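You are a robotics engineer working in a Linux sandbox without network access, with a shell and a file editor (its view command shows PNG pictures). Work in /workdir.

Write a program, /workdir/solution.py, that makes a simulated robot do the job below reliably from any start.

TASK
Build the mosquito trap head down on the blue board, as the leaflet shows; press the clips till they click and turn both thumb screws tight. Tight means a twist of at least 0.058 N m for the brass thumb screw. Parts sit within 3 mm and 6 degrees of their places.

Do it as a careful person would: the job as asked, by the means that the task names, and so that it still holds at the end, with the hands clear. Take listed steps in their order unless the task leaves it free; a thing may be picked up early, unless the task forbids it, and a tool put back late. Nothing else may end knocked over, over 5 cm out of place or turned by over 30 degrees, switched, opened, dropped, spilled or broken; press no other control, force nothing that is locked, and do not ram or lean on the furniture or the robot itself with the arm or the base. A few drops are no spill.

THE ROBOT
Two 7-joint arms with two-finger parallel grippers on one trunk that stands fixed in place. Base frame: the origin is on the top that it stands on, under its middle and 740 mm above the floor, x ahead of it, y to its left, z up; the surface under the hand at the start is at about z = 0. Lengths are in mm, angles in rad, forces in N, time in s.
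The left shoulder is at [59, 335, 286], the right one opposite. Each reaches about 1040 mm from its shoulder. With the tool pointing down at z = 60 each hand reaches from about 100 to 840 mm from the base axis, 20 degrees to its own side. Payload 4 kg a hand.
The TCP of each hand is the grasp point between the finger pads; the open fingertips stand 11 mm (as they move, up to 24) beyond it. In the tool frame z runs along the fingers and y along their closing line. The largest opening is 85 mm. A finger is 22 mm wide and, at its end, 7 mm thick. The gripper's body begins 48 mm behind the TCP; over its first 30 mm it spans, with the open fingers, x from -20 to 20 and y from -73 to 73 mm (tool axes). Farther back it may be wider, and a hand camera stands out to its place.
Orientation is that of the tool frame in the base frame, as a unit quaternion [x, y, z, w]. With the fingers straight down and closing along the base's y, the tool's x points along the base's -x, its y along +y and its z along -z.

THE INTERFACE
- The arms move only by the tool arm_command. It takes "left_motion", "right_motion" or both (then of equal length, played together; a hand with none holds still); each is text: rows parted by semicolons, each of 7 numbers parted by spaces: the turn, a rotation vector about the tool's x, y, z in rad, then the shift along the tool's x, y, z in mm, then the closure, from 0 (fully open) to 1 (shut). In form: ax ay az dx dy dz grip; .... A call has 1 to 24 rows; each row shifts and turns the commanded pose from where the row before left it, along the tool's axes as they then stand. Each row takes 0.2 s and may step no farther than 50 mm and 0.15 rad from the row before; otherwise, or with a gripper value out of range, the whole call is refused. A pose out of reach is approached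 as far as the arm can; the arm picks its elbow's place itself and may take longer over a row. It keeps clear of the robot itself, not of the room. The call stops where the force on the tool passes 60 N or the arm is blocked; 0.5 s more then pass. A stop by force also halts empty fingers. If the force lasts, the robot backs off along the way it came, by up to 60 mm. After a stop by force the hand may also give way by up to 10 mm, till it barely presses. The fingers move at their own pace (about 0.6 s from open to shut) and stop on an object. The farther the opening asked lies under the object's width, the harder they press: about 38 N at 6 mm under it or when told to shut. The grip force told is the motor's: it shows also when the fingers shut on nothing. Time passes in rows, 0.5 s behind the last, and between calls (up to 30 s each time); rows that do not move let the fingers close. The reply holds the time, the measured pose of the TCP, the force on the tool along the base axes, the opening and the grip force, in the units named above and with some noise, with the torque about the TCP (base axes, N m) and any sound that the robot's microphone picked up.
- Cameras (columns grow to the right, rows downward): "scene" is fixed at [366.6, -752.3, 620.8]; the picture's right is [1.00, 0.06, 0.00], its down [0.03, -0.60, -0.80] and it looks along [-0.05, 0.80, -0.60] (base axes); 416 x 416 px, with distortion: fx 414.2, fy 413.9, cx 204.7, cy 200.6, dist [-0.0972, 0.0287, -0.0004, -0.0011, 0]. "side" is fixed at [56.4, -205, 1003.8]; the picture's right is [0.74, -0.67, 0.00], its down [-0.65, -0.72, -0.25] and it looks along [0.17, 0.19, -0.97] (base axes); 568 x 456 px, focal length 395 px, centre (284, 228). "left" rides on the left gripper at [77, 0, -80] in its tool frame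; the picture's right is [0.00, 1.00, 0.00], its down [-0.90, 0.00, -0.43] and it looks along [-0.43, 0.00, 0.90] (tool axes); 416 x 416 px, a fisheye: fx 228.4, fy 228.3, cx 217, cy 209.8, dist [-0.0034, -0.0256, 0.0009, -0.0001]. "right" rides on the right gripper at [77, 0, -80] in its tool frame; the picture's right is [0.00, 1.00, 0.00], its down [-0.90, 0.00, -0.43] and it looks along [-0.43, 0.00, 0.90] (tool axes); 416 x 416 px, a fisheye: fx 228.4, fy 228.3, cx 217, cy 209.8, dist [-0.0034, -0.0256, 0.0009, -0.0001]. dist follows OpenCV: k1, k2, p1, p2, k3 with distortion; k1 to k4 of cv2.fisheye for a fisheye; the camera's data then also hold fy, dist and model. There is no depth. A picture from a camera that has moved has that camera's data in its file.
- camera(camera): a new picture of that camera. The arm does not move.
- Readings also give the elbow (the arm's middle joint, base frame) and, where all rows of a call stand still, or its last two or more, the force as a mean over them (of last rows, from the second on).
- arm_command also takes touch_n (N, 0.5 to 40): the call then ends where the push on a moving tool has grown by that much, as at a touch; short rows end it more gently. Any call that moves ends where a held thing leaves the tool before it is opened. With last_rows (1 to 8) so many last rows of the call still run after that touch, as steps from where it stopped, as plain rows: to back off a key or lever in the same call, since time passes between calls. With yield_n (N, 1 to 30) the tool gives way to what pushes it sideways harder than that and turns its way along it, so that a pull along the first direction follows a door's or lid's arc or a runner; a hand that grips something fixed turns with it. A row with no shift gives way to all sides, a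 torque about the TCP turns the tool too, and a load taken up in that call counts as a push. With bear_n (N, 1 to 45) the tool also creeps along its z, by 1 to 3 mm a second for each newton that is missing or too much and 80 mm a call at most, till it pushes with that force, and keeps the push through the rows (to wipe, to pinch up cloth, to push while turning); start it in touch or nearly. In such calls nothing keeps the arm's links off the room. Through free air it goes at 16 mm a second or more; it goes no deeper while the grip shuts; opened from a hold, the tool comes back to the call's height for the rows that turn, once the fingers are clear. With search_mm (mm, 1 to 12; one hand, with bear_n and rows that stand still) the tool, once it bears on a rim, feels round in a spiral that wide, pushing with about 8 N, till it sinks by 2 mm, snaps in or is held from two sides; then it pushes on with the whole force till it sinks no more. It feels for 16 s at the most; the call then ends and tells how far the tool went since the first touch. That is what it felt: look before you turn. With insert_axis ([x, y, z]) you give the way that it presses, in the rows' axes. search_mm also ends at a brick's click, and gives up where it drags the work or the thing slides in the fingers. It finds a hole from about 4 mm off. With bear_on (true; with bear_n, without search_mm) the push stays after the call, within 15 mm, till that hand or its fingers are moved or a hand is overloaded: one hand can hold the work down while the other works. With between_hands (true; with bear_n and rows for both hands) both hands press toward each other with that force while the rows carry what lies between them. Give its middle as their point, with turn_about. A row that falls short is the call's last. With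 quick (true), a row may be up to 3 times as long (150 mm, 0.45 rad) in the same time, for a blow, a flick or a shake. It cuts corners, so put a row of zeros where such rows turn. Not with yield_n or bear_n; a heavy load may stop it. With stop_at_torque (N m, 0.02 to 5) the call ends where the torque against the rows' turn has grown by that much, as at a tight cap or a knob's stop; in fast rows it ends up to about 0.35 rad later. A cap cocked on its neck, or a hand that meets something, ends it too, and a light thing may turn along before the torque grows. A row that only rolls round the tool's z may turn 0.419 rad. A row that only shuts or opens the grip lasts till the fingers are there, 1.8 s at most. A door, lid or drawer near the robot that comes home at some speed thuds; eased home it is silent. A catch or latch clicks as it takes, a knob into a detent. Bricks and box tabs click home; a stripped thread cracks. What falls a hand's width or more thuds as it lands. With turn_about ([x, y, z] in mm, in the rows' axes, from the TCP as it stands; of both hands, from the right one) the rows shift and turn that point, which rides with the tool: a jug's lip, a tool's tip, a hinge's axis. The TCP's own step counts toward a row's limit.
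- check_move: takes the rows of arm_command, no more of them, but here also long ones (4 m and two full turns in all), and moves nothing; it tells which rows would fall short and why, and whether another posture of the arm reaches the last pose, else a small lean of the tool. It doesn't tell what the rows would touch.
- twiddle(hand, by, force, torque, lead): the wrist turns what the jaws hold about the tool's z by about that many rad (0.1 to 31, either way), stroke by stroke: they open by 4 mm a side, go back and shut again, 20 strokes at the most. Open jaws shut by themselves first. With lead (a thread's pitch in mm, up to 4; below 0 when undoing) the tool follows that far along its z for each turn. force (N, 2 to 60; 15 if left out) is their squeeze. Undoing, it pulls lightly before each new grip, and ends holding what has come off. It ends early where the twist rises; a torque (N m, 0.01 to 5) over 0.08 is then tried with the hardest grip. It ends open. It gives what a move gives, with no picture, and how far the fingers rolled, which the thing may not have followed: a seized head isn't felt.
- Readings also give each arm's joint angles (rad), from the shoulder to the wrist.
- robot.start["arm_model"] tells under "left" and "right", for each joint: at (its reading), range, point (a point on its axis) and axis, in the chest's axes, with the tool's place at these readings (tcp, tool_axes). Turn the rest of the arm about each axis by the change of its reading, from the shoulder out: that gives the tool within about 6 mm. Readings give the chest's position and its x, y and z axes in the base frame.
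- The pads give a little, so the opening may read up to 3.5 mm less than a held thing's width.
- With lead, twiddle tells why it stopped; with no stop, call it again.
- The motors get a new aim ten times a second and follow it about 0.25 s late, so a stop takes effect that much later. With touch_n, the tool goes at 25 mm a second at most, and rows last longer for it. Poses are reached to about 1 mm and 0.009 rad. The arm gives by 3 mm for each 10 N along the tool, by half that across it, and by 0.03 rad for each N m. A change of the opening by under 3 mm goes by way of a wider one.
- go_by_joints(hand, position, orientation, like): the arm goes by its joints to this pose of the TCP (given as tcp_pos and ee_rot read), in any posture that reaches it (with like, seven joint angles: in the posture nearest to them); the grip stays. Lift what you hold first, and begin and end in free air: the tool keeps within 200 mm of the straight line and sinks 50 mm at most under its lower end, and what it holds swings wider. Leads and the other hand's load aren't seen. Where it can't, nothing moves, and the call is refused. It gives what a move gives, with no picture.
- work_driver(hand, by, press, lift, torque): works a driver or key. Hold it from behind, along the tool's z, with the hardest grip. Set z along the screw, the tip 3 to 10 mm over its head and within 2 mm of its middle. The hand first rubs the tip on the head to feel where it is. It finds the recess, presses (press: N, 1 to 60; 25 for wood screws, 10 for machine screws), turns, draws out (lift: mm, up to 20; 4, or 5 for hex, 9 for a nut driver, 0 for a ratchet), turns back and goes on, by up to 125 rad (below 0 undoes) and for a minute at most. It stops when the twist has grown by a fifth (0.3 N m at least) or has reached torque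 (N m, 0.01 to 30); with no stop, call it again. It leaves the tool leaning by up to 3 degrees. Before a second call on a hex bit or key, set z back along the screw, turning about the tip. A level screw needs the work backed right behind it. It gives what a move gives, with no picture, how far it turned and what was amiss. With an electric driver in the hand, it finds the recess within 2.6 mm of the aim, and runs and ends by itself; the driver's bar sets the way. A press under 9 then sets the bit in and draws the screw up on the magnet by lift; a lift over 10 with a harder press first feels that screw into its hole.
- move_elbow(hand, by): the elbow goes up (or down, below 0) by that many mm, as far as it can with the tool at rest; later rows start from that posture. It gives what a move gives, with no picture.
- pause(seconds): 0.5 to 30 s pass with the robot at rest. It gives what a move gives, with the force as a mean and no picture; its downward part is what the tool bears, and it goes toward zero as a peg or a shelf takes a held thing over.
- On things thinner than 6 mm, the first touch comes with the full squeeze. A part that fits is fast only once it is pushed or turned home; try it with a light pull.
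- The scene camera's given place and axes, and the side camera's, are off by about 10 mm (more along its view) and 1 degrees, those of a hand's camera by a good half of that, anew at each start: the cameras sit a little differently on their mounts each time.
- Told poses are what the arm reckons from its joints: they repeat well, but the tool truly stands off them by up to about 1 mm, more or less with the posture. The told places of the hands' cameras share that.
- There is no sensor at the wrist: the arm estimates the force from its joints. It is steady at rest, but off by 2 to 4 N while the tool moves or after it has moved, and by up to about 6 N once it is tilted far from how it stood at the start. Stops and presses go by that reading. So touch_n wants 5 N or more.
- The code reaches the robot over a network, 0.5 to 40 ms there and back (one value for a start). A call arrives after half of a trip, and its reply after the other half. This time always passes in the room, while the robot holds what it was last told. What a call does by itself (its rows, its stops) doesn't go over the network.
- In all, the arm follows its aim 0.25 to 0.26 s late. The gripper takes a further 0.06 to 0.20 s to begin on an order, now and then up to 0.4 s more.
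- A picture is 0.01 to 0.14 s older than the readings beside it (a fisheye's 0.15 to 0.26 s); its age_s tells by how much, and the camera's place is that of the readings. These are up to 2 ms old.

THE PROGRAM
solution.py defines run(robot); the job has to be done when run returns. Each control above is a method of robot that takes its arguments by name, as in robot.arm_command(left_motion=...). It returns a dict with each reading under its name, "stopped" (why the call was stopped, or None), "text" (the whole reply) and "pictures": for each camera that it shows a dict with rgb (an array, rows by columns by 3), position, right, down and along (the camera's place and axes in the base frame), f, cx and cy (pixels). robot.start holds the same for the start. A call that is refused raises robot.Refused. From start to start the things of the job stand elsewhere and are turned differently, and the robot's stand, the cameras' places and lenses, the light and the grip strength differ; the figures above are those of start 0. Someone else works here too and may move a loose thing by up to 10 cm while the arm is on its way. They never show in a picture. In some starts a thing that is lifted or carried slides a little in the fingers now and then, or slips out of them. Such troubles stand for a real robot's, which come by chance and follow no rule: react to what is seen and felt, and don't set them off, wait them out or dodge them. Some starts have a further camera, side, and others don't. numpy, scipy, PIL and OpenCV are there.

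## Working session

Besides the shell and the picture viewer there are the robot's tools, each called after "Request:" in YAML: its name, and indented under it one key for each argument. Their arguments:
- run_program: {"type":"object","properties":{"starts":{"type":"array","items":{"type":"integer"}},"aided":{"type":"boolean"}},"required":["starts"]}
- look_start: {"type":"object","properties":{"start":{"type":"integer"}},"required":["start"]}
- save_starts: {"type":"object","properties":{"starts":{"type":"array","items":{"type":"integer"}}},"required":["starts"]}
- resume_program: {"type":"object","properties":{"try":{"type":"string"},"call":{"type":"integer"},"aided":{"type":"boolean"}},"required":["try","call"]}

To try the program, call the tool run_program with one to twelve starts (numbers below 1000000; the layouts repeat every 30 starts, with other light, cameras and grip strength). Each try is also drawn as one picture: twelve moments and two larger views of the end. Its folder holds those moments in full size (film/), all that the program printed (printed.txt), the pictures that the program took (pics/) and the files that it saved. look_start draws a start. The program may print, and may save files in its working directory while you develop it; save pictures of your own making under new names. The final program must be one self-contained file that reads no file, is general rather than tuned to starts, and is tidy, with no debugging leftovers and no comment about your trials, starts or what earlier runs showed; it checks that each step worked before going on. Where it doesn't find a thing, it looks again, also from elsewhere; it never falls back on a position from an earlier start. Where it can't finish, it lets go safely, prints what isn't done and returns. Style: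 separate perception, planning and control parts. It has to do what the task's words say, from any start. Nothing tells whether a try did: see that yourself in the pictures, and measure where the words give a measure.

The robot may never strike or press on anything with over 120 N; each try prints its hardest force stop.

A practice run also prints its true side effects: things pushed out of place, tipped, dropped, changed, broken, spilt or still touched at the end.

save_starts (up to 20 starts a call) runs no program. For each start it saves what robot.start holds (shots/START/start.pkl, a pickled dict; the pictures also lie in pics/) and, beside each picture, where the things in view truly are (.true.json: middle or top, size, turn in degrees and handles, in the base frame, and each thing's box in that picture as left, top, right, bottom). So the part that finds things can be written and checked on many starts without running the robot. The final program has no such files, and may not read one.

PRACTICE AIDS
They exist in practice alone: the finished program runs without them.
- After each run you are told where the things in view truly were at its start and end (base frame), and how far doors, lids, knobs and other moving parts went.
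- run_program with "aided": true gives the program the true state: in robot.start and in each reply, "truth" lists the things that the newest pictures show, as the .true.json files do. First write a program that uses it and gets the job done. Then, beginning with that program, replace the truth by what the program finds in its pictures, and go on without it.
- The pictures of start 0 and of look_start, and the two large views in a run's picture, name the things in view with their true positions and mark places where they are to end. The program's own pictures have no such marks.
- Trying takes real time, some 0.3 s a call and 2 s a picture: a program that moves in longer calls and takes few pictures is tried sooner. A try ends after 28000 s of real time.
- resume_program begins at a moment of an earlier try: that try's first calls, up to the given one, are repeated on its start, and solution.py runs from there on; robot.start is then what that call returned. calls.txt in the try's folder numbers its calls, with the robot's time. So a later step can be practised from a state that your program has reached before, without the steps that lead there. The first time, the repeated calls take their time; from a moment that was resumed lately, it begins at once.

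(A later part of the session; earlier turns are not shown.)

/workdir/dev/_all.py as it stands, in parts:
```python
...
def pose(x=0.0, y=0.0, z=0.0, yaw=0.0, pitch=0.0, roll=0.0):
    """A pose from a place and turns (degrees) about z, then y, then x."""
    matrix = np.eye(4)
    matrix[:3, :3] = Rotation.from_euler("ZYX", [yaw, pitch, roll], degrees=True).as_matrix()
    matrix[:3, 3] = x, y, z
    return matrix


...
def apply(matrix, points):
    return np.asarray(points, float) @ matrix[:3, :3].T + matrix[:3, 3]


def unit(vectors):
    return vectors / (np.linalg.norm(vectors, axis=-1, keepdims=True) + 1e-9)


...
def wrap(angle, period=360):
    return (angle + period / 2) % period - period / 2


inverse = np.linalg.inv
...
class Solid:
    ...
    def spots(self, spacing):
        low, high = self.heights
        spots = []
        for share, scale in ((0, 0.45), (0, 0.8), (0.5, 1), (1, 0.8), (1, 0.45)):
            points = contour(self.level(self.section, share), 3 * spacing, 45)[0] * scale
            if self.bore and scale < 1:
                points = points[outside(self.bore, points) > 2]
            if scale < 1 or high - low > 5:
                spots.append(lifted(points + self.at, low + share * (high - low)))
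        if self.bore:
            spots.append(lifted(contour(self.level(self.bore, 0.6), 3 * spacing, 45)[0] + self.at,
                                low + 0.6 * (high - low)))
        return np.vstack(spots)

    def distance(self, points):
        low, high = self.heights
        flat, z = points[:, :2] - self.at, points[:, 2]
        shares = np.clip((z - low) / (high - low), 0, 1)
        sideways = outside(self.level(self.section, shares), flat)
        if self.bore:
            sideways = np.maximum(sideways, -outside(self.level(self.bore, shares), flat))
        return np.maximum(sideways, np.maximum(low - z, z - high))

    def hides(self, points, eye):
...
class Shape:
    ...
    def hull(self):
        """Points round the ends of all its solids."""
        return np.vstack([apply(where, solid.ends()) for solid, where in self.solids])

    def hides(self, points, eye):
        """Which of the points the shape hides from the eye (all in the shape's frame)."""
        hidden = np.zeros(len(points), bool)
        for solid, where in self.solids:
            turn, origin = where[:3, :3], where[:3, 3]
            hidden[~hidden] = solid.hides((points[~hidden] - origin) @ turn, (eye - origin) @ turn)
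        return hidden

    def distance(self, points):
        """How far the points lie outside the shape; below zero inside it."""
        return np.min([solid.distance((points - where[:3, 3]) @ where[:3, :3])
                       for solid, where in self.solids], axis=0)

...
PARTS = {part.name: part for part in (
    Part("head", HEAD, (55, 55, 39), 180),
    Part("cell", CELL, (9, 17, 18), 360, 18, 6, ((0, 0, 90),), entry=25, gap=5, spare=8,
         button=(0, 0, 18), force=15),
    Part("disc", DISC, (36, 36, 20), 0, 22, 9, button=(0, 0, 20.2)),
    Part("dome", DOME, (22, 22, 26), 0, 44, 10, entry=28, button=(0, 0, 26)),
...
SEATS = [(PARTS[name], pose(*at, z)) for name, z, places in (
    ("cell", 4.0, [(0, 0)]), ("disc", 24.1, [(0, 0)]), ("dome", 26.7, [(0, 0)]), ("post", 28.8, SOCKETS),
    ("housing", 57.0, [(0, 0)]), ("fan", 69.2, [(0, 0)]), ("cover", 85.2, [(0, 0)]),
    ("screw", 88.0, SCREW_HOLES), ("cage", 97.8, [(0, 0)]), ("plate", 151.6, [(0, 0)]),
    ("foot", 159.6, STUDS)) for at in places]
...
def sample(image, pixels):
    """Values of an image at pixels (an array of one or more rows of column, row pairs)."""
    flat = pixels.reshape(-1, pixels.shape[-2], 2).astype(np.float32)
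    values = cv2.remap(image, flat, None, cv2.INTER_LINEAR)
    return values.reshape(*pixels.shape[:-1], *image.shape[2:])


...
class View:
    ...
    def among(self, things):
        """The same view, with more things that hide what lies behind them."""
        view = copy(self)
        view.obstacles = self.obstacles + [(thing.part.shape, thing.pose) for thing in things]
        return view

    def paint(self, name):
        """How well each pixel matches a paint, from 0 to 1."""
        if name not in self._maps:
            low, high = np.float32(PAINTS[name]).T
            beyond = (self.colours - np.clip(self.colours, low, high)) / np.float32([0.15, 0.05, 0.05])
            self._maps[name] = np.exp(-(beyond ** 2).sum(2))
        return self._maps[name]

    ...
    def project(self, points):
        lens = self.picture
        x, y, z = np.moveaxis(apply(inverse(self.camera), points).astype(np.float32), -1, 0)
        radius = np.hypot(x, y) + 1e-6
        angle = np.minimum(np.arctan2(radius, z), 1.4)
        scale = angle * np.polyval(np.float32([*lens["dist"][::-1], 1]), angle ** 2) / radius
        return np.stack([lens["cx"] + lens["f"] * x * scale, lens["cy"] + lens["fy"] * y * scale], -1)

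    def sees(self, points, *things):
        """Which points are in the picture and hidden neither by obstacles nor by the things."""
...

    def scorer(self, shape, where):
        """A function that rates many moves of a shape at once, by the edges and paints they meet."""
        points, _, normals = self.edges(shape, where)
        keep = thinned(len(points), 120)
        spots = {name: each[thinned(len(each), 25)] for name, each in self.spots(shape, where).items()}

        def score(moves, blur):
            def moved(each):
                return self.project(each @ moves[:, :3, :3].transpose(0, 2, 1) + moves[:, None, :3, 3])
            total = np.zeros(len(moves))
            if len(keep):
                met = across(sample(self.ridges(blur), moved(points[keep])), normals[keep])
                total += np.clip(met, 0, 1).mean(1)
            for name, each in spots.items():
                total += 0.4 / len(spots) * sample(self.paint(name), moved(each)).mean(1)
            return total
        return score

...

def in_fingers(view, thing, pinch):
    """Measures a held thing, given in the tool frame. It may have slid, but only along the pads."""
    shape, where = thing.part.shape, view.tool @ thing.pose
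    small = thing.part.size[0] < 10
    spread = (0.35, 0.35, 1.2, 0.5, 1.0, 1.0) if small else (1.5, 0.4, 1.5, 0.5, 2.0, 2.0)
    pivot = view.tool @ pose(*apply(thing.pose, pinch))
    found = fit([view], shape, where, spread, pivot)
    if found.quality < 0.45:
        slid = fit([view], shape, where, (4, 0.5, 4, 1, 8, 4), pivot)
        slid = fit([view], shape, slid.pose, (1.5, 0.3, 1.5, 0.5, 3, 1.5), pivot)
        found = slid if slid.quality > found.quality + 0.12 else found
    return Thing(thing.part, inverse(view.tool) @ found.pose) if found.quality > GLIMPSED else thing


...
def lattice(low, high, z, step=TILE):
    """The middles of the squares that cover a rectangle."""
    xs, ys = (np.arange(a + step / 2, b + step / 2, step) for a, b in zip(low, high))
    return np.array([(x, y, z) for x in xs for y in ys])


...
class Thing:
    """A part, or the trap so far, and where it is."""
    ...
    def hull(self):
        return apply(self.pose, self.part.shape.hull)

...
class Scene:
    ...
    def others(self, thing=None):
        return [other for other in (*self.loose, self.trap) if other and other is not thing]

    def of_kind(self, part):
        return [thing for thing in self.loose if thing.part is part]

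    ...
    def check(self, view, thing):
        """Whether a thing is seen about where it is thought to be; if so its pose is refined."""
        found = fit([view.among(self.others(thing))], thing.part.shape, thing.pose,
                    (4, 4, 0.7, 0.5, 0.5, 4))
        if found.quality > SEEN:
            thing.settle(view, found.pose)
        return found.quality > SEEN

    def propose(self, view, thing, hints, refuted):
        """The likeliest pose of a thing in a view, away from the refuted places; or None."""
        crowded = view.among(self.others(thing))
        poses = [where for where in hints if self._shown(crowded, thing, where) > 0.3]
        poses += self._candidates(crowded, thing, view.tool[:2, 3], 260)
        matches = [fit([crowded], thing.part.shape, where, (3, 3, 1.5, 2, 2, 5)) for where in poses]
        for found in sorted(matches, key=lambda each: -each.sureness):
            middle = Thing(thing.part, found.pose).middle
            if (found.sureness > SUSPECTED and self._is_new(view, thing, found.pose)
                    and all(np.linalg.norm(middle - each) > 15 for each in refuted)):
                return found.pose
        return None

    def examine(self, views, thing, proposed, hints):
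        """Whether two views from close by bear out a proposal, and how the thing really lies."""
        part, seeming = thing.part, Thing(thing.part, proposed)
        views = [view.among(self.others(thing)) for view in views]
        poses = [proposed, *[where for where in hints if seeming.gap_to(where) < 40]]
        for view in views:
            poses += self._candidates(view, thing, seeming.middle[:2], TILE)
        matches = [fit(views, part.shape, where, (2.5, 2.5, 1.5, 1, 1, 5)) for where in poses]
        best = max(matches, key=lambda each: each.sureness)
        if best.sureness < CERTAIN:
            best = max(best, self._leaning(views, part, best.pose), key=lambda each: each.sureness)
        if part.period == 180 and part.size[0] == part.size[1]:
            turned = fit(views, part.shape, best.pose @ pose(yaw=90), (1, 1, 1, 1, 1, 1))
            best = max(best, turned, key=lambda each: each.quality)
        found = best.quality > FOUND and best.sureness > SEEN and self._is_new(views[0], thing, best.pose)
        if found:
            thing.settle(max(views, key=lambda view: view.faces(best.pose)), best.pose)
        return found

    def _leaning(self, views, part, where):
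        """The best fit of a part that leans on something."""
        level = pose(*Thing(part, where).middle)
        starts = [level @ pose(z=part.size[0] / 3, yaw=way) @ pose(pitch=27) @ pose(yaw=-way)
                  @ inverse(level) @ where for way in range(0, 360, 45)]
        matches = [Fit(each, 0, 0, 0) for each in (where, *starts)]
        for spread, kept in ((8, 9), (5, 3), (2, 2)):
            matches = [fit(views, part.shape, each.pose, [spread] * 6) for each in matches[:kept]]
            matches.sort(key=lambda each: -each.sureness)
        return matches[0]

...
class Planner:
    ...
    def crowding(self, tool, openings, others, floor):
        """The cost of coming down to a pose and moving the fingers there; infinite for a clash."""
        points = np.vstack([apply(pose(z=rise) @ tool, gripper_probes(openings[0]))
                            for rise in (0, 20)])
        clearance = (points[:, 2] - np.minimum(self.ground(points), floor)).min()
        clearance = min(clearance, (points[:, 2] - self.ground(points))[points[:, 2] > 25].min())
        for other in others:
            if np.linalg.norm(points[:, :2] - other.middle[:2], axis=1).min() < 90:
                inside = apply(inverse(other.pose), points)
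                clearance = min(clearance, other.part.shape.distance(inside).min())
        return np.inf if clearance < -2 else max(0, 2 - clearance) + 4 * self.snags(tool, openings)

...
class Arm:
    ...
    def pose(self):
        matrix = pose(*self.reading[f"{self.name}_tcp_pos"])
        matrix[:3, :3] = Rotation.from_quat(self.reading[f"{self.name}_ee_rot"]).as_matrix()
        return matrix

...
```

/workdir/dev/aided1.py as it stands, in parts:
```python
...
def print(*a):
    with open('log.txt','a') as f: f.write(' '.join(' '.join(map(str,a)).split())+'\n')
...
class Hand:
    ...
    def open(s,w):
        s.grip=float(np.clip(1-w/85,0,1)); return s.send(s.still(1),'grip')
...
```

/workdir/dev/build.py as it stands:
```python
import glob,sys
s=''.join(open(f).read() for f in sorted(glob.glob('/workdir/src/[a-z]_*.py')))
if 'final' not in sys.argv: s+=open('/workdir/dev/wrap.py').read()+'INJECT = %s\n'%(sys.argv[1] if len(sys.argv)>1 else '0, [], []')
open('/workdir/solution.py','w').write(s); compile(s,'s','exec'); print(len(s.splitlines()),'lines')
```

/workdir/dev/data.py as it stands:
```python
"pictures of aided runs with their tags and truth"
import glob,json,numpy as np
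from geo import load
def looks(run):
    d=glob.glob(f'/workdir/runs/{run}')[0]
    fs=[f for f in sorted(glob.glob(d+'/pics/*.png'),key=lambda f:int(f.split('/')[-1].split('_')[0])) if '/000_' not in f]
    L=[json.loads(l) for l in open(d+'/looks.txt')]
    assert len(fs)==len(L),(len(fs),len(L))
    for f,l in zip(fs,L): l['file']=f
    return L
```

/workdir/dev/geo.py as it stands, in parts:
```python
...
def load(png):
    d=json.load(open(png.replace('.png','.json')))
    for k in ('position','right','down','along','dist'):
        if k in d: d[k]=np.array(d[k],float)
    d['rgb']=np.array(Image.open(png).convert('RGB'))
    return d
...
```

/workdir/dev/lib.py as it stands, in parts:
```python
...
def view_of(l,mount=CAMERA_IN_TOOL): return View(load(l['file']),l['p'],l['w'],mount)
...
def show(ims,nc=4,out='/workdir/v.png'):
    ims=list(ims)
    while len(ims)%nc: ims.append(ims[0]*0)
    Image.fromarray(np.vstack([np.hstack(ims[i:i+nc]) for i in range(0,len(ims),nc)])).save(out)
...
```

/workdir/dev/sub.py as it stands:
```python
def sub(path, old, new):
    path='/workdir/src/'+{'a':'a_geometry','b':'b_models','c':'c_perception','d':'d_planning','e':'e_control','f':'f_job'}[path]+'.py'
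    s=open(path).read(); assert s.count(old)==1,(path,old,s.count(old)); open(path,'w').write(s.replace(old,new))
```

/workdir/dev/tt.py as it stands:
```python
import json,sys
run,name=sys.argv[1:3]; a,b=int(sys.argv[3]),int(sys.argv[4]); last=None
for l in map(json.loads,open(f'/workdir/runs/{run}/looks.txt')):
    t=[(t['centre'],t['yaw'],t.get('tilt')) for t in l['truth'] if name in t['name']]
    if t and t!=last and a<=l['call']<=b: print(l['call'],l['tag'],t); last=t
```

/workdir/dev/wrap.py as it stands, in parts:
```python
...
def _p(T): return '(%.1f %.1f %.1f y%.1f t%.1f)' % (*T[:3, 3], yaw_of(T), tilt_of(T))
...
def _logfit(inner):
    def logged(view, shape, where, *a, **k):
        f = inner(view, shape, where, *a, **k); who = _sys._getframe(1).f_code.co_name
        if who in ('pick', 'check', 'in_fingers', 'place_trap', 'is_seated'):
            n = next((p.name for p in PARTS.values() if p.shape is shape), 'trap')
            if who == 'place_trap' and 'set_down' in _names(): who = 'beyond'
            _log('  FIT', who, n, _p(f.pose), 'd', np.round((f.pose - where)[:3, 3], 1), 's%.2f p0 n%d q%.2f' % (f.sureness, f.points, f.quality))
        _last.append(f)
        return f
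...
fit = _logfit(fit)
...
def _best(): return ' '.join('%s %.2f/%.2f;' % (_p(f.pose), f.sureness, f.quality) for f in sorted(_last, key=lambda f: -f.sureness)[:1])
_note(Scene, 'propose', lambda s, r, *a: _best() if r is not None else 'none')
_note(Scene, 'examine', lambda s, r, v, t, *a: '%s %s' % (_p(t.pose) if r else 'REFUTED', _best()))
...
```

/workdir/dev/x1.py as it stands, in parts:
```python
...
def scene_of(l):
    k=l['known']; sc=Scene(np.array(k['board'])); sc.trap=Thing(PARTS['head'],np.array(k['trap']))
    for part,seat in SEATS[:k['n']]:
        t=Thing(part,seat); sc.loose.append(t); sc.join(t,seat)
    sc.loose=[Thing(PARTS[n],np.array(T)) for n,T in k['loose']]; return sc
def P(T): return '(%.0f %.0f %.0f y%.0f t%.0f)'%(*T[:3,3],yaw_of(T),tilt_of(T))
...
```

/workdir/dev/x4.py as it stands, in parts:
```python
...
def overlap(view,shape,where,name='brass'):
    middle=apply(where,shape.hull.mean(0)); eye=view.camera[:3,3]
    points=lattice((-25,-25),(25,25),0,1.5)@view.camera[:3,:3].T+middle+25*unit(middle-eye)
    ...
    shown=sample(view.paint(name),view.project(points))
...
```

View /workdir/v.png

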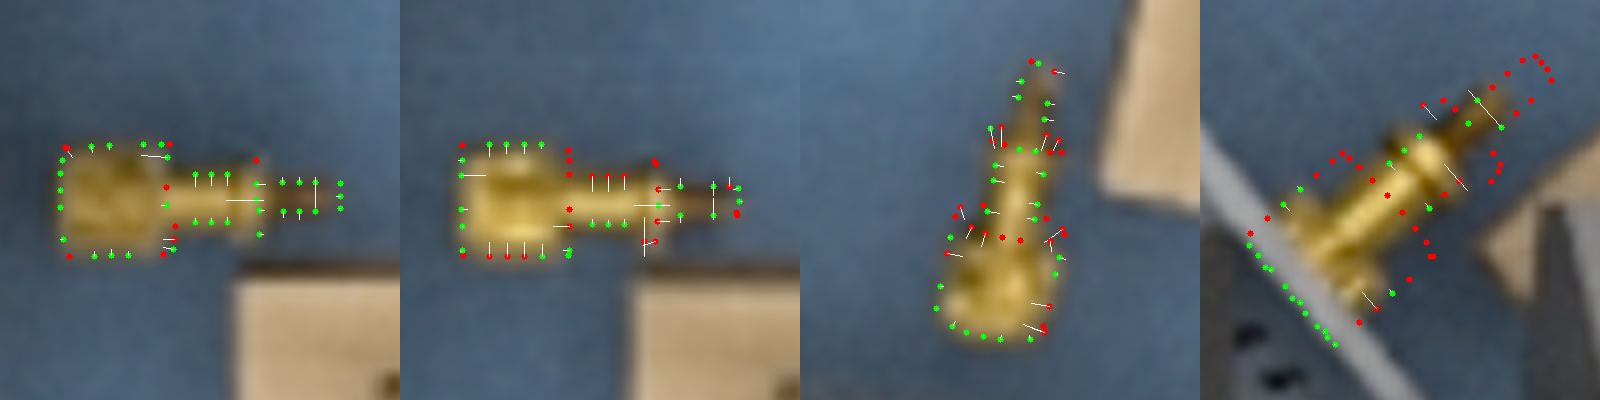

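```bash
cd /workdir/dev; python tt.py 029_start4 cage 200 480; sed -n 369,380p ../runs/029_start4/log.txt | cut -c1-200; python - <<'EOF'
from lib import *
L={l['call']:l for l in looks('029_start4')}
show([cv2.resize(load(L[c]['file'])['rgb'],(400,400)) for c in (304,316)],2)
EOF
```

```text
212 look_at_trap [([435.0, -178.0, 41.0], -90.0, 0)]
304 approach [([437.0, -164.0, 46.0], -87.0, 5)]
307 hunt [([440.0, -163.0, 41.0], -84.0, 0)]
316 approach [([440.0, -162.0, 42.0], -84.0, 1)]
319 hunt [([440.0, -163.0, 41.0], -83.0, 0)]
355 hunt [([438.0, -162.0, 41.0], -86.0, 0)]
446 approach [([438.0, -161.0, 41.0], -86.0, 0)]
453 hunt [([431.0, -154.0, 41.0], -92.0, 0)]
#298 388.2 r travel (300.6 -79.1 221.7 | 0 -0 0) e [-0.3 -0.2 -0.2] F [ 0.5 0.5 -0.6] w 84.8 el -315 j 0.201 0.272
#299 389.2 r look_at_trap (300.6 -79.1 221.7 | 0 -0 0) e [-0.2 -0.1 -0.1] F [ 0.3 0.5 -0.5] w 70.0 el -315 j 0.201 0.272
#300 LOOK look_at_trap
FIT place_trap trap (301.0 -78.8 11.5 y-1.5 t0.2) d [ 0.2 0.2 -0.5] s0.71 p0 n256 q0.74
-- choose side -1 w14 STAGED pick [ 461. -114. 36. -38. 34. 4.] place [322. 74. 38. 0. -45. 0.] 5.7s
#302 390.5 r approach (300.6 -79.1 221.7 | 0 -0 0) e [-0.1 -0.1 -0.1] F [ 0.3 0.7 -0.4] w 30.0 el -315 j 0.201 0.272
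#303 393.9 r travel (461.3 -114.0 80.0 | -38 34 4) e [ 0.2 -0.2 -0.6] F [-1.4 -1.3 -1.2] w 30.4 el -385 j -0.145 0.937
#304 LOOK approach
FIT check screw (441.9 -92.9 39.9 y5.3 t169.0) d [-5.2 9.4 0.1] s0.21 p0 n54 q0.26
#305 397.2 r travel (449.6 -103.2 203.5 | -0 -0 0) e [-0.5 0.2 0.6] F [ 1.8 0.5 -1.6] w 30.0 el -312 j 0.119 0.511
#306 398.5 r hunt (449.7 -103.2 203.5 | 0 -0 -0) e [-0.2 0.1 0.4] F [ 2.8 1.1 -1. ] w 85.2 el -313 j 0.117 0.511
#307 LOOK hunt
```

View /workdir/v.png

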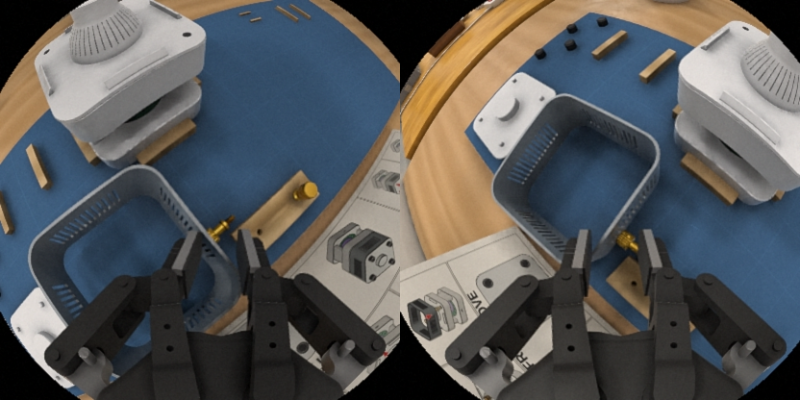

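```bash
cd /workdir/dev; cat > e4.py <<'EOF'
from sub import sub
sub('a','''    def distance(self, points):
        low, high = self.heights''','''    def distance(self, points, hollow):
        low, high = self.heights''')
sub('a','''        if self.bore:
            sideways =''','''        if self.bore and hollow:
            sideways =''')
sub('a','''    def distance(self, points):
        """How far the points lie outside the shape; below zero inside it."""
        return np.min([solid.distance((points - where[:3, 3]) @ where[:3, :3])''','''    def distance(self, points, hollow=True):
        """How far the points lie outside the shape, with its holes open or filled."""
        return np.min([solid.distance((points - where[:3, 3]) @ where[:3, :3], hollow)''')
sub('d','''                inside = apply(inverse(other.pose), points)
                clearance = min(clearance, other.part.shape.distance(inside).min())''','''                gaps = other.part.shape.distance(apply(inverse(other.pose), points),
                                                 hollow=other is self.scene.trap)
                clearance = min(clearance, gaps.min())''')
sub('c','''    def scorer(self, shape, where):''','''    def overlap(self, shape, where, paint):
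        """How well the silhouette of a small shape covers the patch of a paint round it, and no more."""
        middle, eye = apply(where, shape.hull.mean(0)), self.camera[:3, 3]
        points = middle + lattice((-27, -27), (27, 27), 0, 1.5) @ self.camera[:3, :3].T
        points = points[self.sees(points)]
        behind, back = points + 25 * unit(points - eye), inverse(where)
        covered = shape.hides(apply(back, behind), apply(back, eye))
        shown = sample(self.paint(paint), self.project(points)) if covered.any() else covered
        return (shown * covered).sum() / max(np.maximum(shown, covered).sum(), 50)

    def scorer(self, shape, where):''')
sub('c','''def in_fingers(view, thing, pinch):''','''def appraise(views, part, where, spread):
    """A fit to compare with others. Bright metal shows few true edges; it is graded by its colour."""
    found = fit(views, part.shape, where, spread)
    if part.name == "screw":
        found.quality = found.sureness = np.mean(
            [view.overlap(part.shape, found.pose, "brass") for view in views])
    return found


def in_fingers(view, thing, pinch):''')
sub('c','''        found = fit([view.among(self.others(thing))], thing.part.shape, thing.pose,
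                    (4, 4, 0.7, 0.5, 0.5, 4))''','''        found = appraise([view.among(self.others(thing))], thing.part, thing.pose,
                         (4, 4, 0.7, 0.5, 0.5, 4))''')
sub('c','fit([crowded], thing.part.shape, where, (3, 3, 1.5, 2, 2, 5))','appraise([crowded], thing.part, where, (3, 3, 1.5, 2, 2, 5))')
sub('c','fit(views, part.shape, where, (2.5, 2.5, 1.5, 1, 1, 5))','appraise(views, part, where, (2.5, 2.5, 1.5, 1, 1, 5))')
sub('c','fit(views, part.shape, each.pose, [spread] * 6)','appraise(views, part, each.pose, [spread] * 6)')
EOF
python e4.py
python - <<'EOF'
s=open('/workdir/dev/wrap.py').read()
s=s.replace("who = _sys._getframe(1).f_code.co_name\n","who = _sys._getframe(1).f_code.co_name\n        if who == 'appraise': who = _sys._getframe(2).f_code.co_name\n")
s=s.replace("lambda s, r, *a: _best() if r is not None else 'none')","lambda s, r, *a: _p(r) + ' %.2f' % max(f.sureness for f in _last if f.pose is r) if r is not None else 'none')")
open('/workdir/dev/wrap.py','w').write(s)
EOF
cat > x6.py <<'EOF'
# replay every propose / examine of a run: x6.py run name first last
from lib import *
from x1 import scene_of,P
import sys
run,name,a,b=sys.argv[1:5]; part=PARTS[name]
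L=[l for l in looks(run) if l['tag']=='hunt' and int(a)<=l['call']<=int(b)][:3]
sc=scene_of(L[0]); V=[view_of(l,np.array(l['mount'])) for l in L]
tr=[(t['centre'],t['tilt']) for t in L[0]['truth'] if name in t['name']]; print(tr)
thing=min(sc.of_kind(part),key=lambda t:t.middle[0]+t.middle[1]/10); hints=(thing.pose,sc.trap.pose@SEATS[len(sc.fitted)][1])
r=sc.propose(V[0],thing,hints,[]); print(r is not None and (P(r),Thing(part,r).middle))
if r is not None: print(sc.examine(V[1:],thing,r,hints),P(thing.pose),thing.middle)
EOF
for a in 293 307 319; do python x6.py 029_start4 screw $a 999; done; python x6.py 029_start0 screw 200 999
```

```text
[([475.0, -18.0, 31.0], 0), ([451.0, -93.0, 19.0], 90)]
('(449 -104 46 y-0 t178)', array([ 449.8 , -104.14,   28.81]))
True (452 -76 17 y87 t90) [451.48 -93.    16.94]
[([475.0, -18.0, 31.0], 0), ([450.0, -89.0, 19.0], 85)]
('(454 -72 19 y-96 t90)', array([452.51, -88.89,  18.63]))
True (450 -72 20 y93 t90) [450.33 -88.59  19.68]
[([475.0, -18.0, 31.0], 0), ([451.0, -89.0, 19.0], 90)]
('(446 -99 42 y-0 t164)', array([450.51, -99.44,  25.99]))
True (445 -75 18 y107 t90) [449.98 -91.72  17.65]
[([475.0, -18.0, 31.0], 0), ([259.0, -119.0, 117.0], 0)]
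('(472 -18 14 y0 t3)', array([472.86, -18.22,  31.4 ]))
True (473 -19 11 y0 t3) [473.71 -18.48  28.03]
```

```bash
cd /workdir/dev; cat > e5.py <<'EOF'
from sub import sub
sub('c','appraise(views, part, where, (2.5, 2.5, 1.5, 1, 1, 5))','appraise(views, part, where, (2.5, 2.5, 0.5, 1, 1, 5))')
sub('c','''            best = max(best, self._leaning(views, part, best.pose), key=lambda each: each.sureness)
''','''            leaning = self._leaning(views, part, best.pose)
            best = leaning if leaning.sureness > best.sureness + 0.08 else best
''')
EOF
python e5.py; for a in 293 307 319; do python x6.py 029_start4 screw $a 999; done; python x6.py 029_start0 screw 200 999;  python x6.py 029_start0 foot 400 999; python x6.py 029_start4 cell 0 999; python x6.py 029_start4 fan 100 999; python build.py "3, list(range(16)), [0.15,0.15,0.4,0.7,1.0]"
```

```text
[([475.0, -18.0, 31.0], 0), ([451.0, -93.0, 19.0], 90)]
('(449 -104 46 y-0 t178)', array([ 449.8 , -104.14,   28.81]))
True (452 -76 19 y89 t90) [451.33 -92.97  18.6 ]
[([475.0, -18.0, 31.0], 0), ([450.0, -89.0, 19.0], 85)]
('(454 -72 19 y-96 t90)', array([452.51, -88.89,  18.63]))
True (450 -72 19 y92 t90) [450.37 -88.79  19.13]
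[([475.0, -18.0, 31.0], 0), ([451.0, -89.0, 19.0], 90)]
('(446 -99 42 y-0 t164)', array([450.51, -99.44,  25.99]))
True (445 -75 19 y107 t90) [450.   -91.54  18.59]
[([475.0, -18.0, 31.0], 0), ([259.0, -119.0, 117.0], 0)]
('(472 -18 14 y0 t3)', array([472.86, -18.22,  31.4 ]))
True (473 -18 13 y0 t0) [473.24 -18.21  30.16]
[([245.0, -260.0, 19.0], 0), ([272.0, -369.0, 19.0], 0), ([306.0, -333.0, 19.0], 0), ([340.0, -369.0, 19.0], 0)]
('(245 -261 13 y-0 t1)', array([ 244.58, -260.74,   19.3 ]))
True (243 -260 6 y-0 t0) [ 242.91 -259.71   12.06]
[([251.0, 182.0, 21.0], 18)]
('(250 156 13 y179 t0)', array([250.43, 155.94,  21.65]))
True (251 182 13 y-1 t0) [250.63 182.28  21.85]
[([352.0, 263.0, 20.0], 0), ([300.0, -78.0, 88.0], 0)]
('(353 263 11 y2 t0)', array([353.42, 263.01,  18.64]))
True (352 263 12 y2 t0) [352.36 263.17  19.83]
1815 lines
```

Request:
run_program:
  starts: [2,4,6,8,10,11]
  aided: true

```text
start 2: the program ran to its end; ended at 599 s after 370 calls; force stops 0; side effects: none; picture: runs/030_start2/film.png
truly, at the start (base frame, mm): small square fan middle [360.0, 312.0, 20.0], turned -90.0 degrees; funnel cover middle [280.0, -238.0, 42.0], turned -90.0 degrees; lithium cell middle [248.0, 152.0, 21.0], turned -90.0 degrees; round led disc middle [330.0, 169.0, 22.0], turned -90.0 degrees; purple light dome middle [470.0, 42.0, 25.0], turned -90.0 degrees; side post middle [265.0, 232.0, 30.0], turned -90.0 degrees; side post middle [265.0, 277.0, 30.0], turned -90.0 degrees; fan housing middle [445.0, 212.0, 31.0], turned -90.0 degrees; brass thumb screw middle [475.0, -18.0, 31.0], turned -90.0 degrees; brass thumb screw middle [475.0, -68.0, 31.0], turned -90.0 degrees; grey catch cage middle [435.0, -178.0, 41.0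], turned -90.0 degrees; studded bottom plate middle [435.0, -321.0, 22.0], turned -90.0 degrees; rubber foot middle [238.0, -333.0, 19.0], turned -90.0 degrees; rubber foot middle [272.0, -369.0, 19.0], turned -90.0 degrees; rubber foot middle [306.0, -333.0, 19.0], turned -90.0 degrees; rubber foot middle [340.0, -369.0, 19.0], turned -90.0 degrees
truly, at the end (base frame, mm): small square fan middle [300.0, -79.0, 89.0], turned -90.0 degrees; funnel cover middle [300.0, -79.0, 125.0], turned -91.0 degrees; lithium cell middle [300.0, -79.0, 25.0], turned -90.0 degrees; round led disc middle [300.0, -79.0, 46.0], turned -90.0 degrees; purple light dome middle [300.0, -79.0, 52.0], turned -90.0 degrees; side post middle [300.0, -125.0, 59.0], turned -90.0 degrees; side post middle [300.0, -33.0, 59.0], turned -90.0 degrees; fan housing middle [300.0, -79.0, 88.0], turned -90.0 degrees; brass thumb screw middle [354.0, -20.0, 19.0], turned -154.0 degrees; brass thumb screw middle [259.0, -119.0, 117.0], turned -104.0 degrees; grey catch cage middle [435.0, -178.0, 41.0], turned -90.0 degrees; studded bottom plate middle [435.0, -321.0, 22.0], turned -90.0 degrees; rubber foot middle [238.0, -333.0, 19.0], turned -90.0 degrees; rubber foot middle [272.0, -369.0, 19.0], turned -90.0 degrees; rubber foot middle [306.0, -333.0, 19.0], turned -90.0 degrees; rubber foot middle [340.0, -369.0, 19.0], turned -90.0 degrees
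cell: it slipped out of the fingers
housing: it slipped out of the fingers
screw: it slipped out of the fingers
screw: no grasp of it is in reach
screw: no grasp of it is in reach
screw: no grasp of it is in reach
screw: no grasp of it is in reach
screw: no grasp of it is in reach
Not finished: the screw could not be fitted. Still to fit: screw, cage, plate, foot, foot, foot, foot.

start 4: the program ran to its end; ended at 521 s after 377 calls; force stops 0; side effects: none; picture: runs/030_start4/film.png
truly, at the start (base frame, mm): small square fan middle [360.0, 312.0, 20.0], turned -90.0 degrees; funnel cover middle [280.0, -238.0, 42.0], turned -90.0 degrees; lithium cell middle [248.0, 152.0, 21.0], turned -90.0 degrees; round led disc middle [330.0, 169.0, 22.0], turned -90.0 degrees; purple light dome middle [470.0, 42.0, 25.0], turned -90.0 degrees; side post middle [265.0, 232.0, 30.0], turned -90.0 degrees; side post middle [265.0, 277.0, 30.0], turned -90.0 degrees; fan housing middle [445.0, 212.0, 31.0], turned -90.0 degrees; brass thumb screw middle [475.0, -18.0, 31.0], turned -90.0 degrees; brass thumb screw middle [475.0, -68.0, 31.0], turned -90.0 degrees; grey catch cage middle [435.0, -178.0, 41.0], turned -90.0 degrees; studded bottom plate middle [435.0, -321.0, 22.0], turned -90.0 degrees; rubber foot middle [238.0, -333.0, 19.0], turned -90.0 degrees; rubber foot middle [272.0, -369.0, 19.0], turned -90.0 degrees; rubber foot middle [306.0, -333.0, 19.0], turned -90.0 degrees; rubber foot middle [340.0, -369.0, 19.0], turned -90.0 degrees
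truly, at the end (base frame, mm): small square fan middle [300.0, -79.0, 89.0], turned -89.0 degrees; funnel cover middle [301.0, -79.0, 125.0], turned -90.0 degrees; lithium cell middle [301.0, -79.0, 26.0], turned -90.0 degrees; round led disc middle [301.0, -79.0, 46.0], turned -90.0 degrees; purple light dome middle [301.0, -79.0, 52.0], turned -89.0 degrees; side post middle [301.0, -125.0, 59.0], turned -90.0 degrees; side post middle [301.0, -33.0, 59.0], turned -91.0 degrees; fan housing middle [301.0, -79.0, 88.0], turned -90.0 degrees; brass thumb screw middle [475.0, -18.0, 31.0], turned -90.0 degrees; brass thumb screw middle [451.0, -94.0, 19.0], turned -177.0 degrees; grey catch cage middle [435.0, -178.0, 41.0], turned -90.0 degrees; studded bottom plate middle [435.0, -321.0, 22.0], turned -90.0 degrees; rubber foot middle [238.0, -333.0, 19.0], turned -90.0 degrees; rubber foot middle [272.0, -369.0, 19.0], turned -90.0 degrees; rubber foot middle [306.0, -333.0, 19.0], turned -90.0 degrees; rubber foot middle [340.0, -369.0, 19.0], turned -90.0 degrees
fan: it slipped out of the fingers
screw: it slipped out of the fingers
screw: it is not between the fingers
screw: it is not between the fingers
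screw: it is not between the fingers
screw: it is not between the fingers
screw: it is not between the fingers
Not finished: the screw could not be fitted. Still to fit: screw, screw, cage, plate, foot, foot, foot, foot.

start 6: the program ran to its end; ended at 1986 s after 900 calls; force stops 0; side effects: none; picture: runs/030_start6/film.png
truly, at the start (base frame, mm): small square fan middle [360.0, 312.0, 20.0], turned -90.0 degrees; funnel cover middle [280.0, -238.0, 42.0], turned -90.0 degrees; lithium cell middle [248.0, 152.0, 21.0], turned -90.0 degrees; round led disc middle [330.0, 169.0, 22.0], turned -90.0 degrees; purple light dome middle [470.0, 42.0, 25.0], turned -90.0 degrees; side post middle [265.0, 232.0, 30.0], turned -90.0 degrees; side post middle [265.0, 277.0, 30.0], turned -90.0 degrees; fan housing middle [445.0, 212.0, 31.0], turned -90.0 degrees; brass thumb screw middle [475.0, -18.0, 31.0], turned -90.0 degrees; brass thumb screw middle [475.0, -68.0, 31.0], turned -90.0 degrees; grey catch cage middle [435.0, -178.0, 41.0], turned -90.0 degrees; studded bottom plate middle [435.0, -321.0, 22.0], turned -90.0 degrees; rubber foot middle [238.0, -333.0, 19.0], turned -90.0 degrees; rubber foot middle [272.0, -369.0, 19.0], turned -90.0 degrees; rubber foot middle [306.0, -333.0, 19.0], turned -90.0 degrees; rubber foot middle [340.0, -369.0, 19.0], turned -90.0 degrees
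truly, at the end (base frame, mm): small square fan middle [300.0, -78.0, 89.0], turned -89.0 degrees; funnel cover middle [299.0, -77.0, 125.0], turned -88.0 degrees; lithium cell middle [300.0, -78.0, 25.0], turned -89.0 degrees; round led disc middle [300.0, -78.0, 46.0], turned -89.0 degrees; purple light dome middle [300.0, -78.0, 52.0], turned -89.0 degrees; side post middle [301.0, -124.0, 59.0], turned -89.0 degrees; side post middle [299.0, -32.0, 59.0], turned -88.0 degrees; fan housing middle [300.0, -78.0, 88.0], turned -89.0 degrees; brass thumb screw middle [362.0, -35.0, 29.0], turned -93.0 degrees; brass thumb screw middle [260.0, -120.0, 117.0], turned -106.0 degrees; grey catch cage middle [435.0, -178.0, 41.0], turned -90.0 degrees; studded bottom plate middle [435.0, -321.0, 22.0], turned -90.0 degrees; rubber foot middle [238.0, -333.0, 19.0], turned -90.0 degrees; rubber foot middle [272.0, -369.0, 19.0], turned -90.0 degrees; rubber foot middle [306.0, -333.0, 19.0], turned -90.0 degrees; rubber foot middle [340.0, -369.0, 19.0], turned -90.0 degrees
cell: it slipped out of the fingers
post: it slipped out of the fingers
cover: it slipped out of the fingers
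cover: the trap cannot be measured
cover: the trap cannot be measured
cover: the trap cannot be measured
cover: the trap cannot be measured
screw: it slipped out of the fingers
screw: the right arm was stopped: stopped in row 3 (right hand): the held thing left the tool; the commanded pose is now the measured one
screw: the right arm was stopped: stopped in row 3 (right hand): the held thing left the tool; the commanded pose is now the measured one
screw: the right arm was stopped: stopped in row 3 (right hand): the held thing left the tool; the commanded pose is now the measured one
screw: the right arm was stopped: stopped in row 3 (right hand): the held thing left the tool; the commanded pose is now the measured one
screw: the right arm was stopped: stopped in row 3 (right hand): the held thing left the tool; the commanded pose is now the measured one
Not finished: the screw could not be fitted. Still to fit: screw, cage, plate, foot, foot, foot, foot.

start 8: the program ran to its end; ended at 925 s after 618 calls; force stops 0; side effects: none; picture: runs/030_start8/film.png
truly, at the start (base frame, mm): small square fan middle [360.0, 312.0, 20.0], turned -90.0 degrees; funnel cover middle [280.0, -238.0, 42.0], turned -90.0 degrees; lithium cell middle [248.0, 152.0, 21.0], turned -90.0 degrees; round led disc middle [330.0, 169.0, 22.0], turned -90.0 degrees; purple light dome middle [470.0, 42.0, 25.0], turned -90.0 degrees; side post middle [265.0, 232.0, 30.0], turned -90.0 degrees; side post middle [265.0, 277.0, 30.0], turned -90.0 degrees; fan housing middle [445.0, 212.0, 31.0], turned -90.0 degrees; brass thumb screw middle [475.0, -18.0, 31.0], turned -90.0 degrees; brass thumb screw middle [475.0, -68.0, 31.0], turned -90.0 degrees;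 grey catch cage middle [435.0, -178.0, 41.0], turned -90.0 degrees; studded bottom plate middle [435.0, -321.0, 22.0], turned -90.0 degrees; rubber foot middle [238.0, -333.0, 19.0], turned -90.0 degrees; rubber foot middle [272.0, -369.0, 19.0], turned -90.0 degrees; rubber foot middle [306.0, -333.0, 19.0], turned -90.0 degrees; rubber foot middle [340.0, -369.0, 19.0], turned -90.0 degrees
truly, at the end (base frame, mm): small square fan middle [300.0, -79.0, 89.0], turned -90.0 degrees; funnel cover middle [301.0, -78.0, 125.0], turned -89.0 degrees; lithium cell middle [300.0, -79.0, 25.0], turned -90.0 degrees; round led disc middle [300.0, -79.0, 46.0], turned -91.0 degrees; purple light dome middle [300.0, -79.0, 52.0], turned -90.0 degrees; side post middle [300.0, -125.0, 59.0], turned -90.0 degrees; side post middle [300.0, -33.0, 59.0], turned -89.0 degrees; fan housing middle [300.0, -79.0, 88.0], turned -89.0 degrees; brass thumb screw middle [341.0, -37.0, 117.0], turned -98.0 degrees; brass thumb screw middle [260.0, -120.0, 117.0], turned -106.0 degrees; grey catch cage middle [301.0, -78.0, 139.0], turned -90.0 degrees; studded bottom plate middle [301.0, -78.0, 173.0], turned -90.0 degrees; rubber foot middle [264.0, -115.0, 178.0], turned -86.0 degrees; rubber foot middle [264.0, -41.0, 178.0], turned -91.0 degrees; rubber foot middle [338.0, -115.0, 178.0], turned -107.0 degrees; rubber foot middle [338.0, -41.0, 178.0], turned -91.0 degrees
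cell: it slipped out of the fingers
housing: it slipped out of the fingers
fan: it slipped out of the fingers
foot: it slipped out of the fingers
foot: it does not go into its seat
The trap is built.

start 10: the program ran to its end; ended at 827 s after 516 calls; force stops 0; side effects: none; picture: runs/030_start10/film.png
truly, at the start (base frame, mm): small square fan middle [360.0, 312.0, 20.0], turned -90.0 degrees; funnel cover middle [280.0, -238.0, 42.0], turned -90.0 degrees; lithium cell middle [248.0, 152.0, 21.0], turned -90.0 degrees; round led disc middle [330.0, 169.0, 22.0], turned -90.0 degrees; purple light dome middle [470.0, 42.0, 25.0], turned -90.0 degrees; side post middle [265.0, 232.0, 30.0], turned -90.0 degrees; side post middle [265.0, 277.0, 30.0], turned -90.0 degrees; fan housing middle [445.0, 212.0, 31.0], turned -90.0 degrees; brass thumb screw middle [475.0, -18.0, 31.0], turned -90.0 degrees; brass thumb screw middle [475.0, -68.0, 31.0], turned -90.0 degrees; grey catch cage middle [435.0, -178.0, 41.0], turned -90.0 degrees; studded bottom plate middle [435.0, -321.0, 22.0], turned -90.0 degrees; rubber foot middle [238.0, -333.0, 19.0], turned -90.0 degrees; rubber foot middle [272.0, -369.0, 19.0], turned -90.0 degrees; rubber foot middle [306.0, -333.0, 19.0], turned -90.0 degrees; rubber foot middle [340.0, -369.0, 19.0], turned -90.0 degrees
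truly, at the end (base frame, mm): small square fan middle [301.0, -79.0, 89.0], turned -89.0 degrees; funnel cover middle [301.0, -79.0, 125.0], turned -89.0 degrees; lithium cell middle [300.0, -78.0, 26.0], turned -90.0 degrees; round led disc middle [300.0, -78.0, 46.0], turned -102.0 degrees; purple light dome middle [300.0, -78.0, 52.0], turned -91.0 degrees; side post middle [300.0, -124.0, 59.0], turned -90.0 degrees; side post middle [300.0, -32.0, 59.0], turned -90.0 degrees; fan housing middle [300.0, -78.0, 88.0], turned -89.0 degrees; brass thumb screw middle [341.0, -37.0, 117.0], turned -97.0 degrees; brass thumb screw middle [260.0, -120.0, 117.0], turned -109.0 degrees; grey catch cage middle [301.0, -79.0, 139.0], turned -89.0 degrees; studded bottom plate middle [301.0, -79.0, 173.0], turned -89.0 degrees; rubber foot middle [225.0, -140.0, 19.0], turned -88.0 degrees; rubber foot middle [272.0, -369.0, 19.0], turned -90.0 degrees; rubber foot middle [306.0, -333.0, 19.0], turned -90.0 degrees; rubber foot middle [340.0, -369.0, 19.0], turned -90.0 degrees
disc: it slipped out of the fingers
dome: it slipped out of the fingers
post: it slipped out of the fingers
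foot: it does not click
foot: the fingers met something on the way down
Not finished: a clip has sprung open under the foot. Still to fit: foot, foot, foot, foot.

start 11: the program ran to its end; ended at 493 s after 337 calls; force stops 0; side effects: none; picture: runs/030_start11/film.png
truly, at the start (base frame, mm): small square fan middle [360.0, 312.0, 20.0], turned -90.0 degrees; funnel cover middle [280.0, -238.0, 42.0], turned -90.0 degrees; lithium cell middle [248.0, 152.0, 21.0], turned -90.0 degrees; round led disc middle [330.0, 169.0, 22.0], turned -90.0 degrees; purple light dome middle [470.0, 42.0, 25.0], turned -90.0 degrees; side post middle [265.0, 232.0, 30.0], turned -90.0 degrees; side post middle [265.0, 277.0, 30.0], turned -90.0 degrees; fan housing middle [445.0, 212.0, 31.0], turned -90.0 degrees; brass thumb screw middle [475.0, -18.0, 31.0], turned -90.0 degrees; brass thumb screw middle [475.0, -68.0, 31.0], turned -90.0 degrees; grey catch cage middle [435.0, -178.0, 41.0], turned -90.0 degrees; studded bottom plate middle [435.0, -321.0, 22.0], turned -90.0 degrees; rubber foot middle [238.0, -333.0, 19.0], turned -90.0 degrees; rubber foot middle [272.0, -369.0, 19.0], turned -90.0 degrees; rubber foot middle [306.0, -333.0, 19.0], turned -90.0 degrees; rubber foot middle [340.0, -369.0, 19.0], turned -90.0 degrees
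truly, at the end (base frame, mm): small square fan middle [301.0, -79.0, 89.0], turned -90.0 degrees; funnel cover middle [289.0, -168.0, 70.0], turned -90.0 degrees; lithium cell middle [300.0, -79.0, 26.0], turned -90.0 degrees; round led disc middle [300.0, -79.0, 46.0], turned -90.0 degrees; purple light dome middle [300.0, -79.0, 52.0], turned -90.0 degrees; side post middle [300.0, -125.0, 59.0], turned -90.0 degrees; fan housing middle [300.0, -79.0, 88.0], turned -90.0 degrees; brass thumb screw middle [475.0, -18.0, 31.0], turned -90.0 degrees; brass thumb screw middle [475.0, -68.0, 31.0], turned -90.0 degrees; grey catch cage middle [435.0, -178.0, 41.0], turned -90.0 degrees; studded bottom plate middle [435.0, -321.0, 22.0], turned -90.0 degrees; rubber foot middle [238.0, -333.0, 19.0], turned -90.0 degrees; rubber foot middle [272.0, -369.0, 19.0], turned -90.0 degrees; rubber foot middle [306.0, -333.0, 19.0], turned -90.0 degrees; rubber foot middle [340.0, -369.0, 19.0], turned -90.0 degrees; lamp head middle [300.0, -79.0, 32.0], turned -90.0 degrees
cover: it slipped out of the fingers
cover: the fingers shut to 20.4 mm on it
cover: the fingers shut to 20.4 mm on it
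cover: the fingers shut to 20.4 mm on it
cover: the fingers shut to 20.0 mm on it
cover: the fingers shut to 20.4 mm on it
Not finished: the cover could not be fitted. Still to fit: cover, screw, screw, cage, plate, foot, foot, foot, foot.
```

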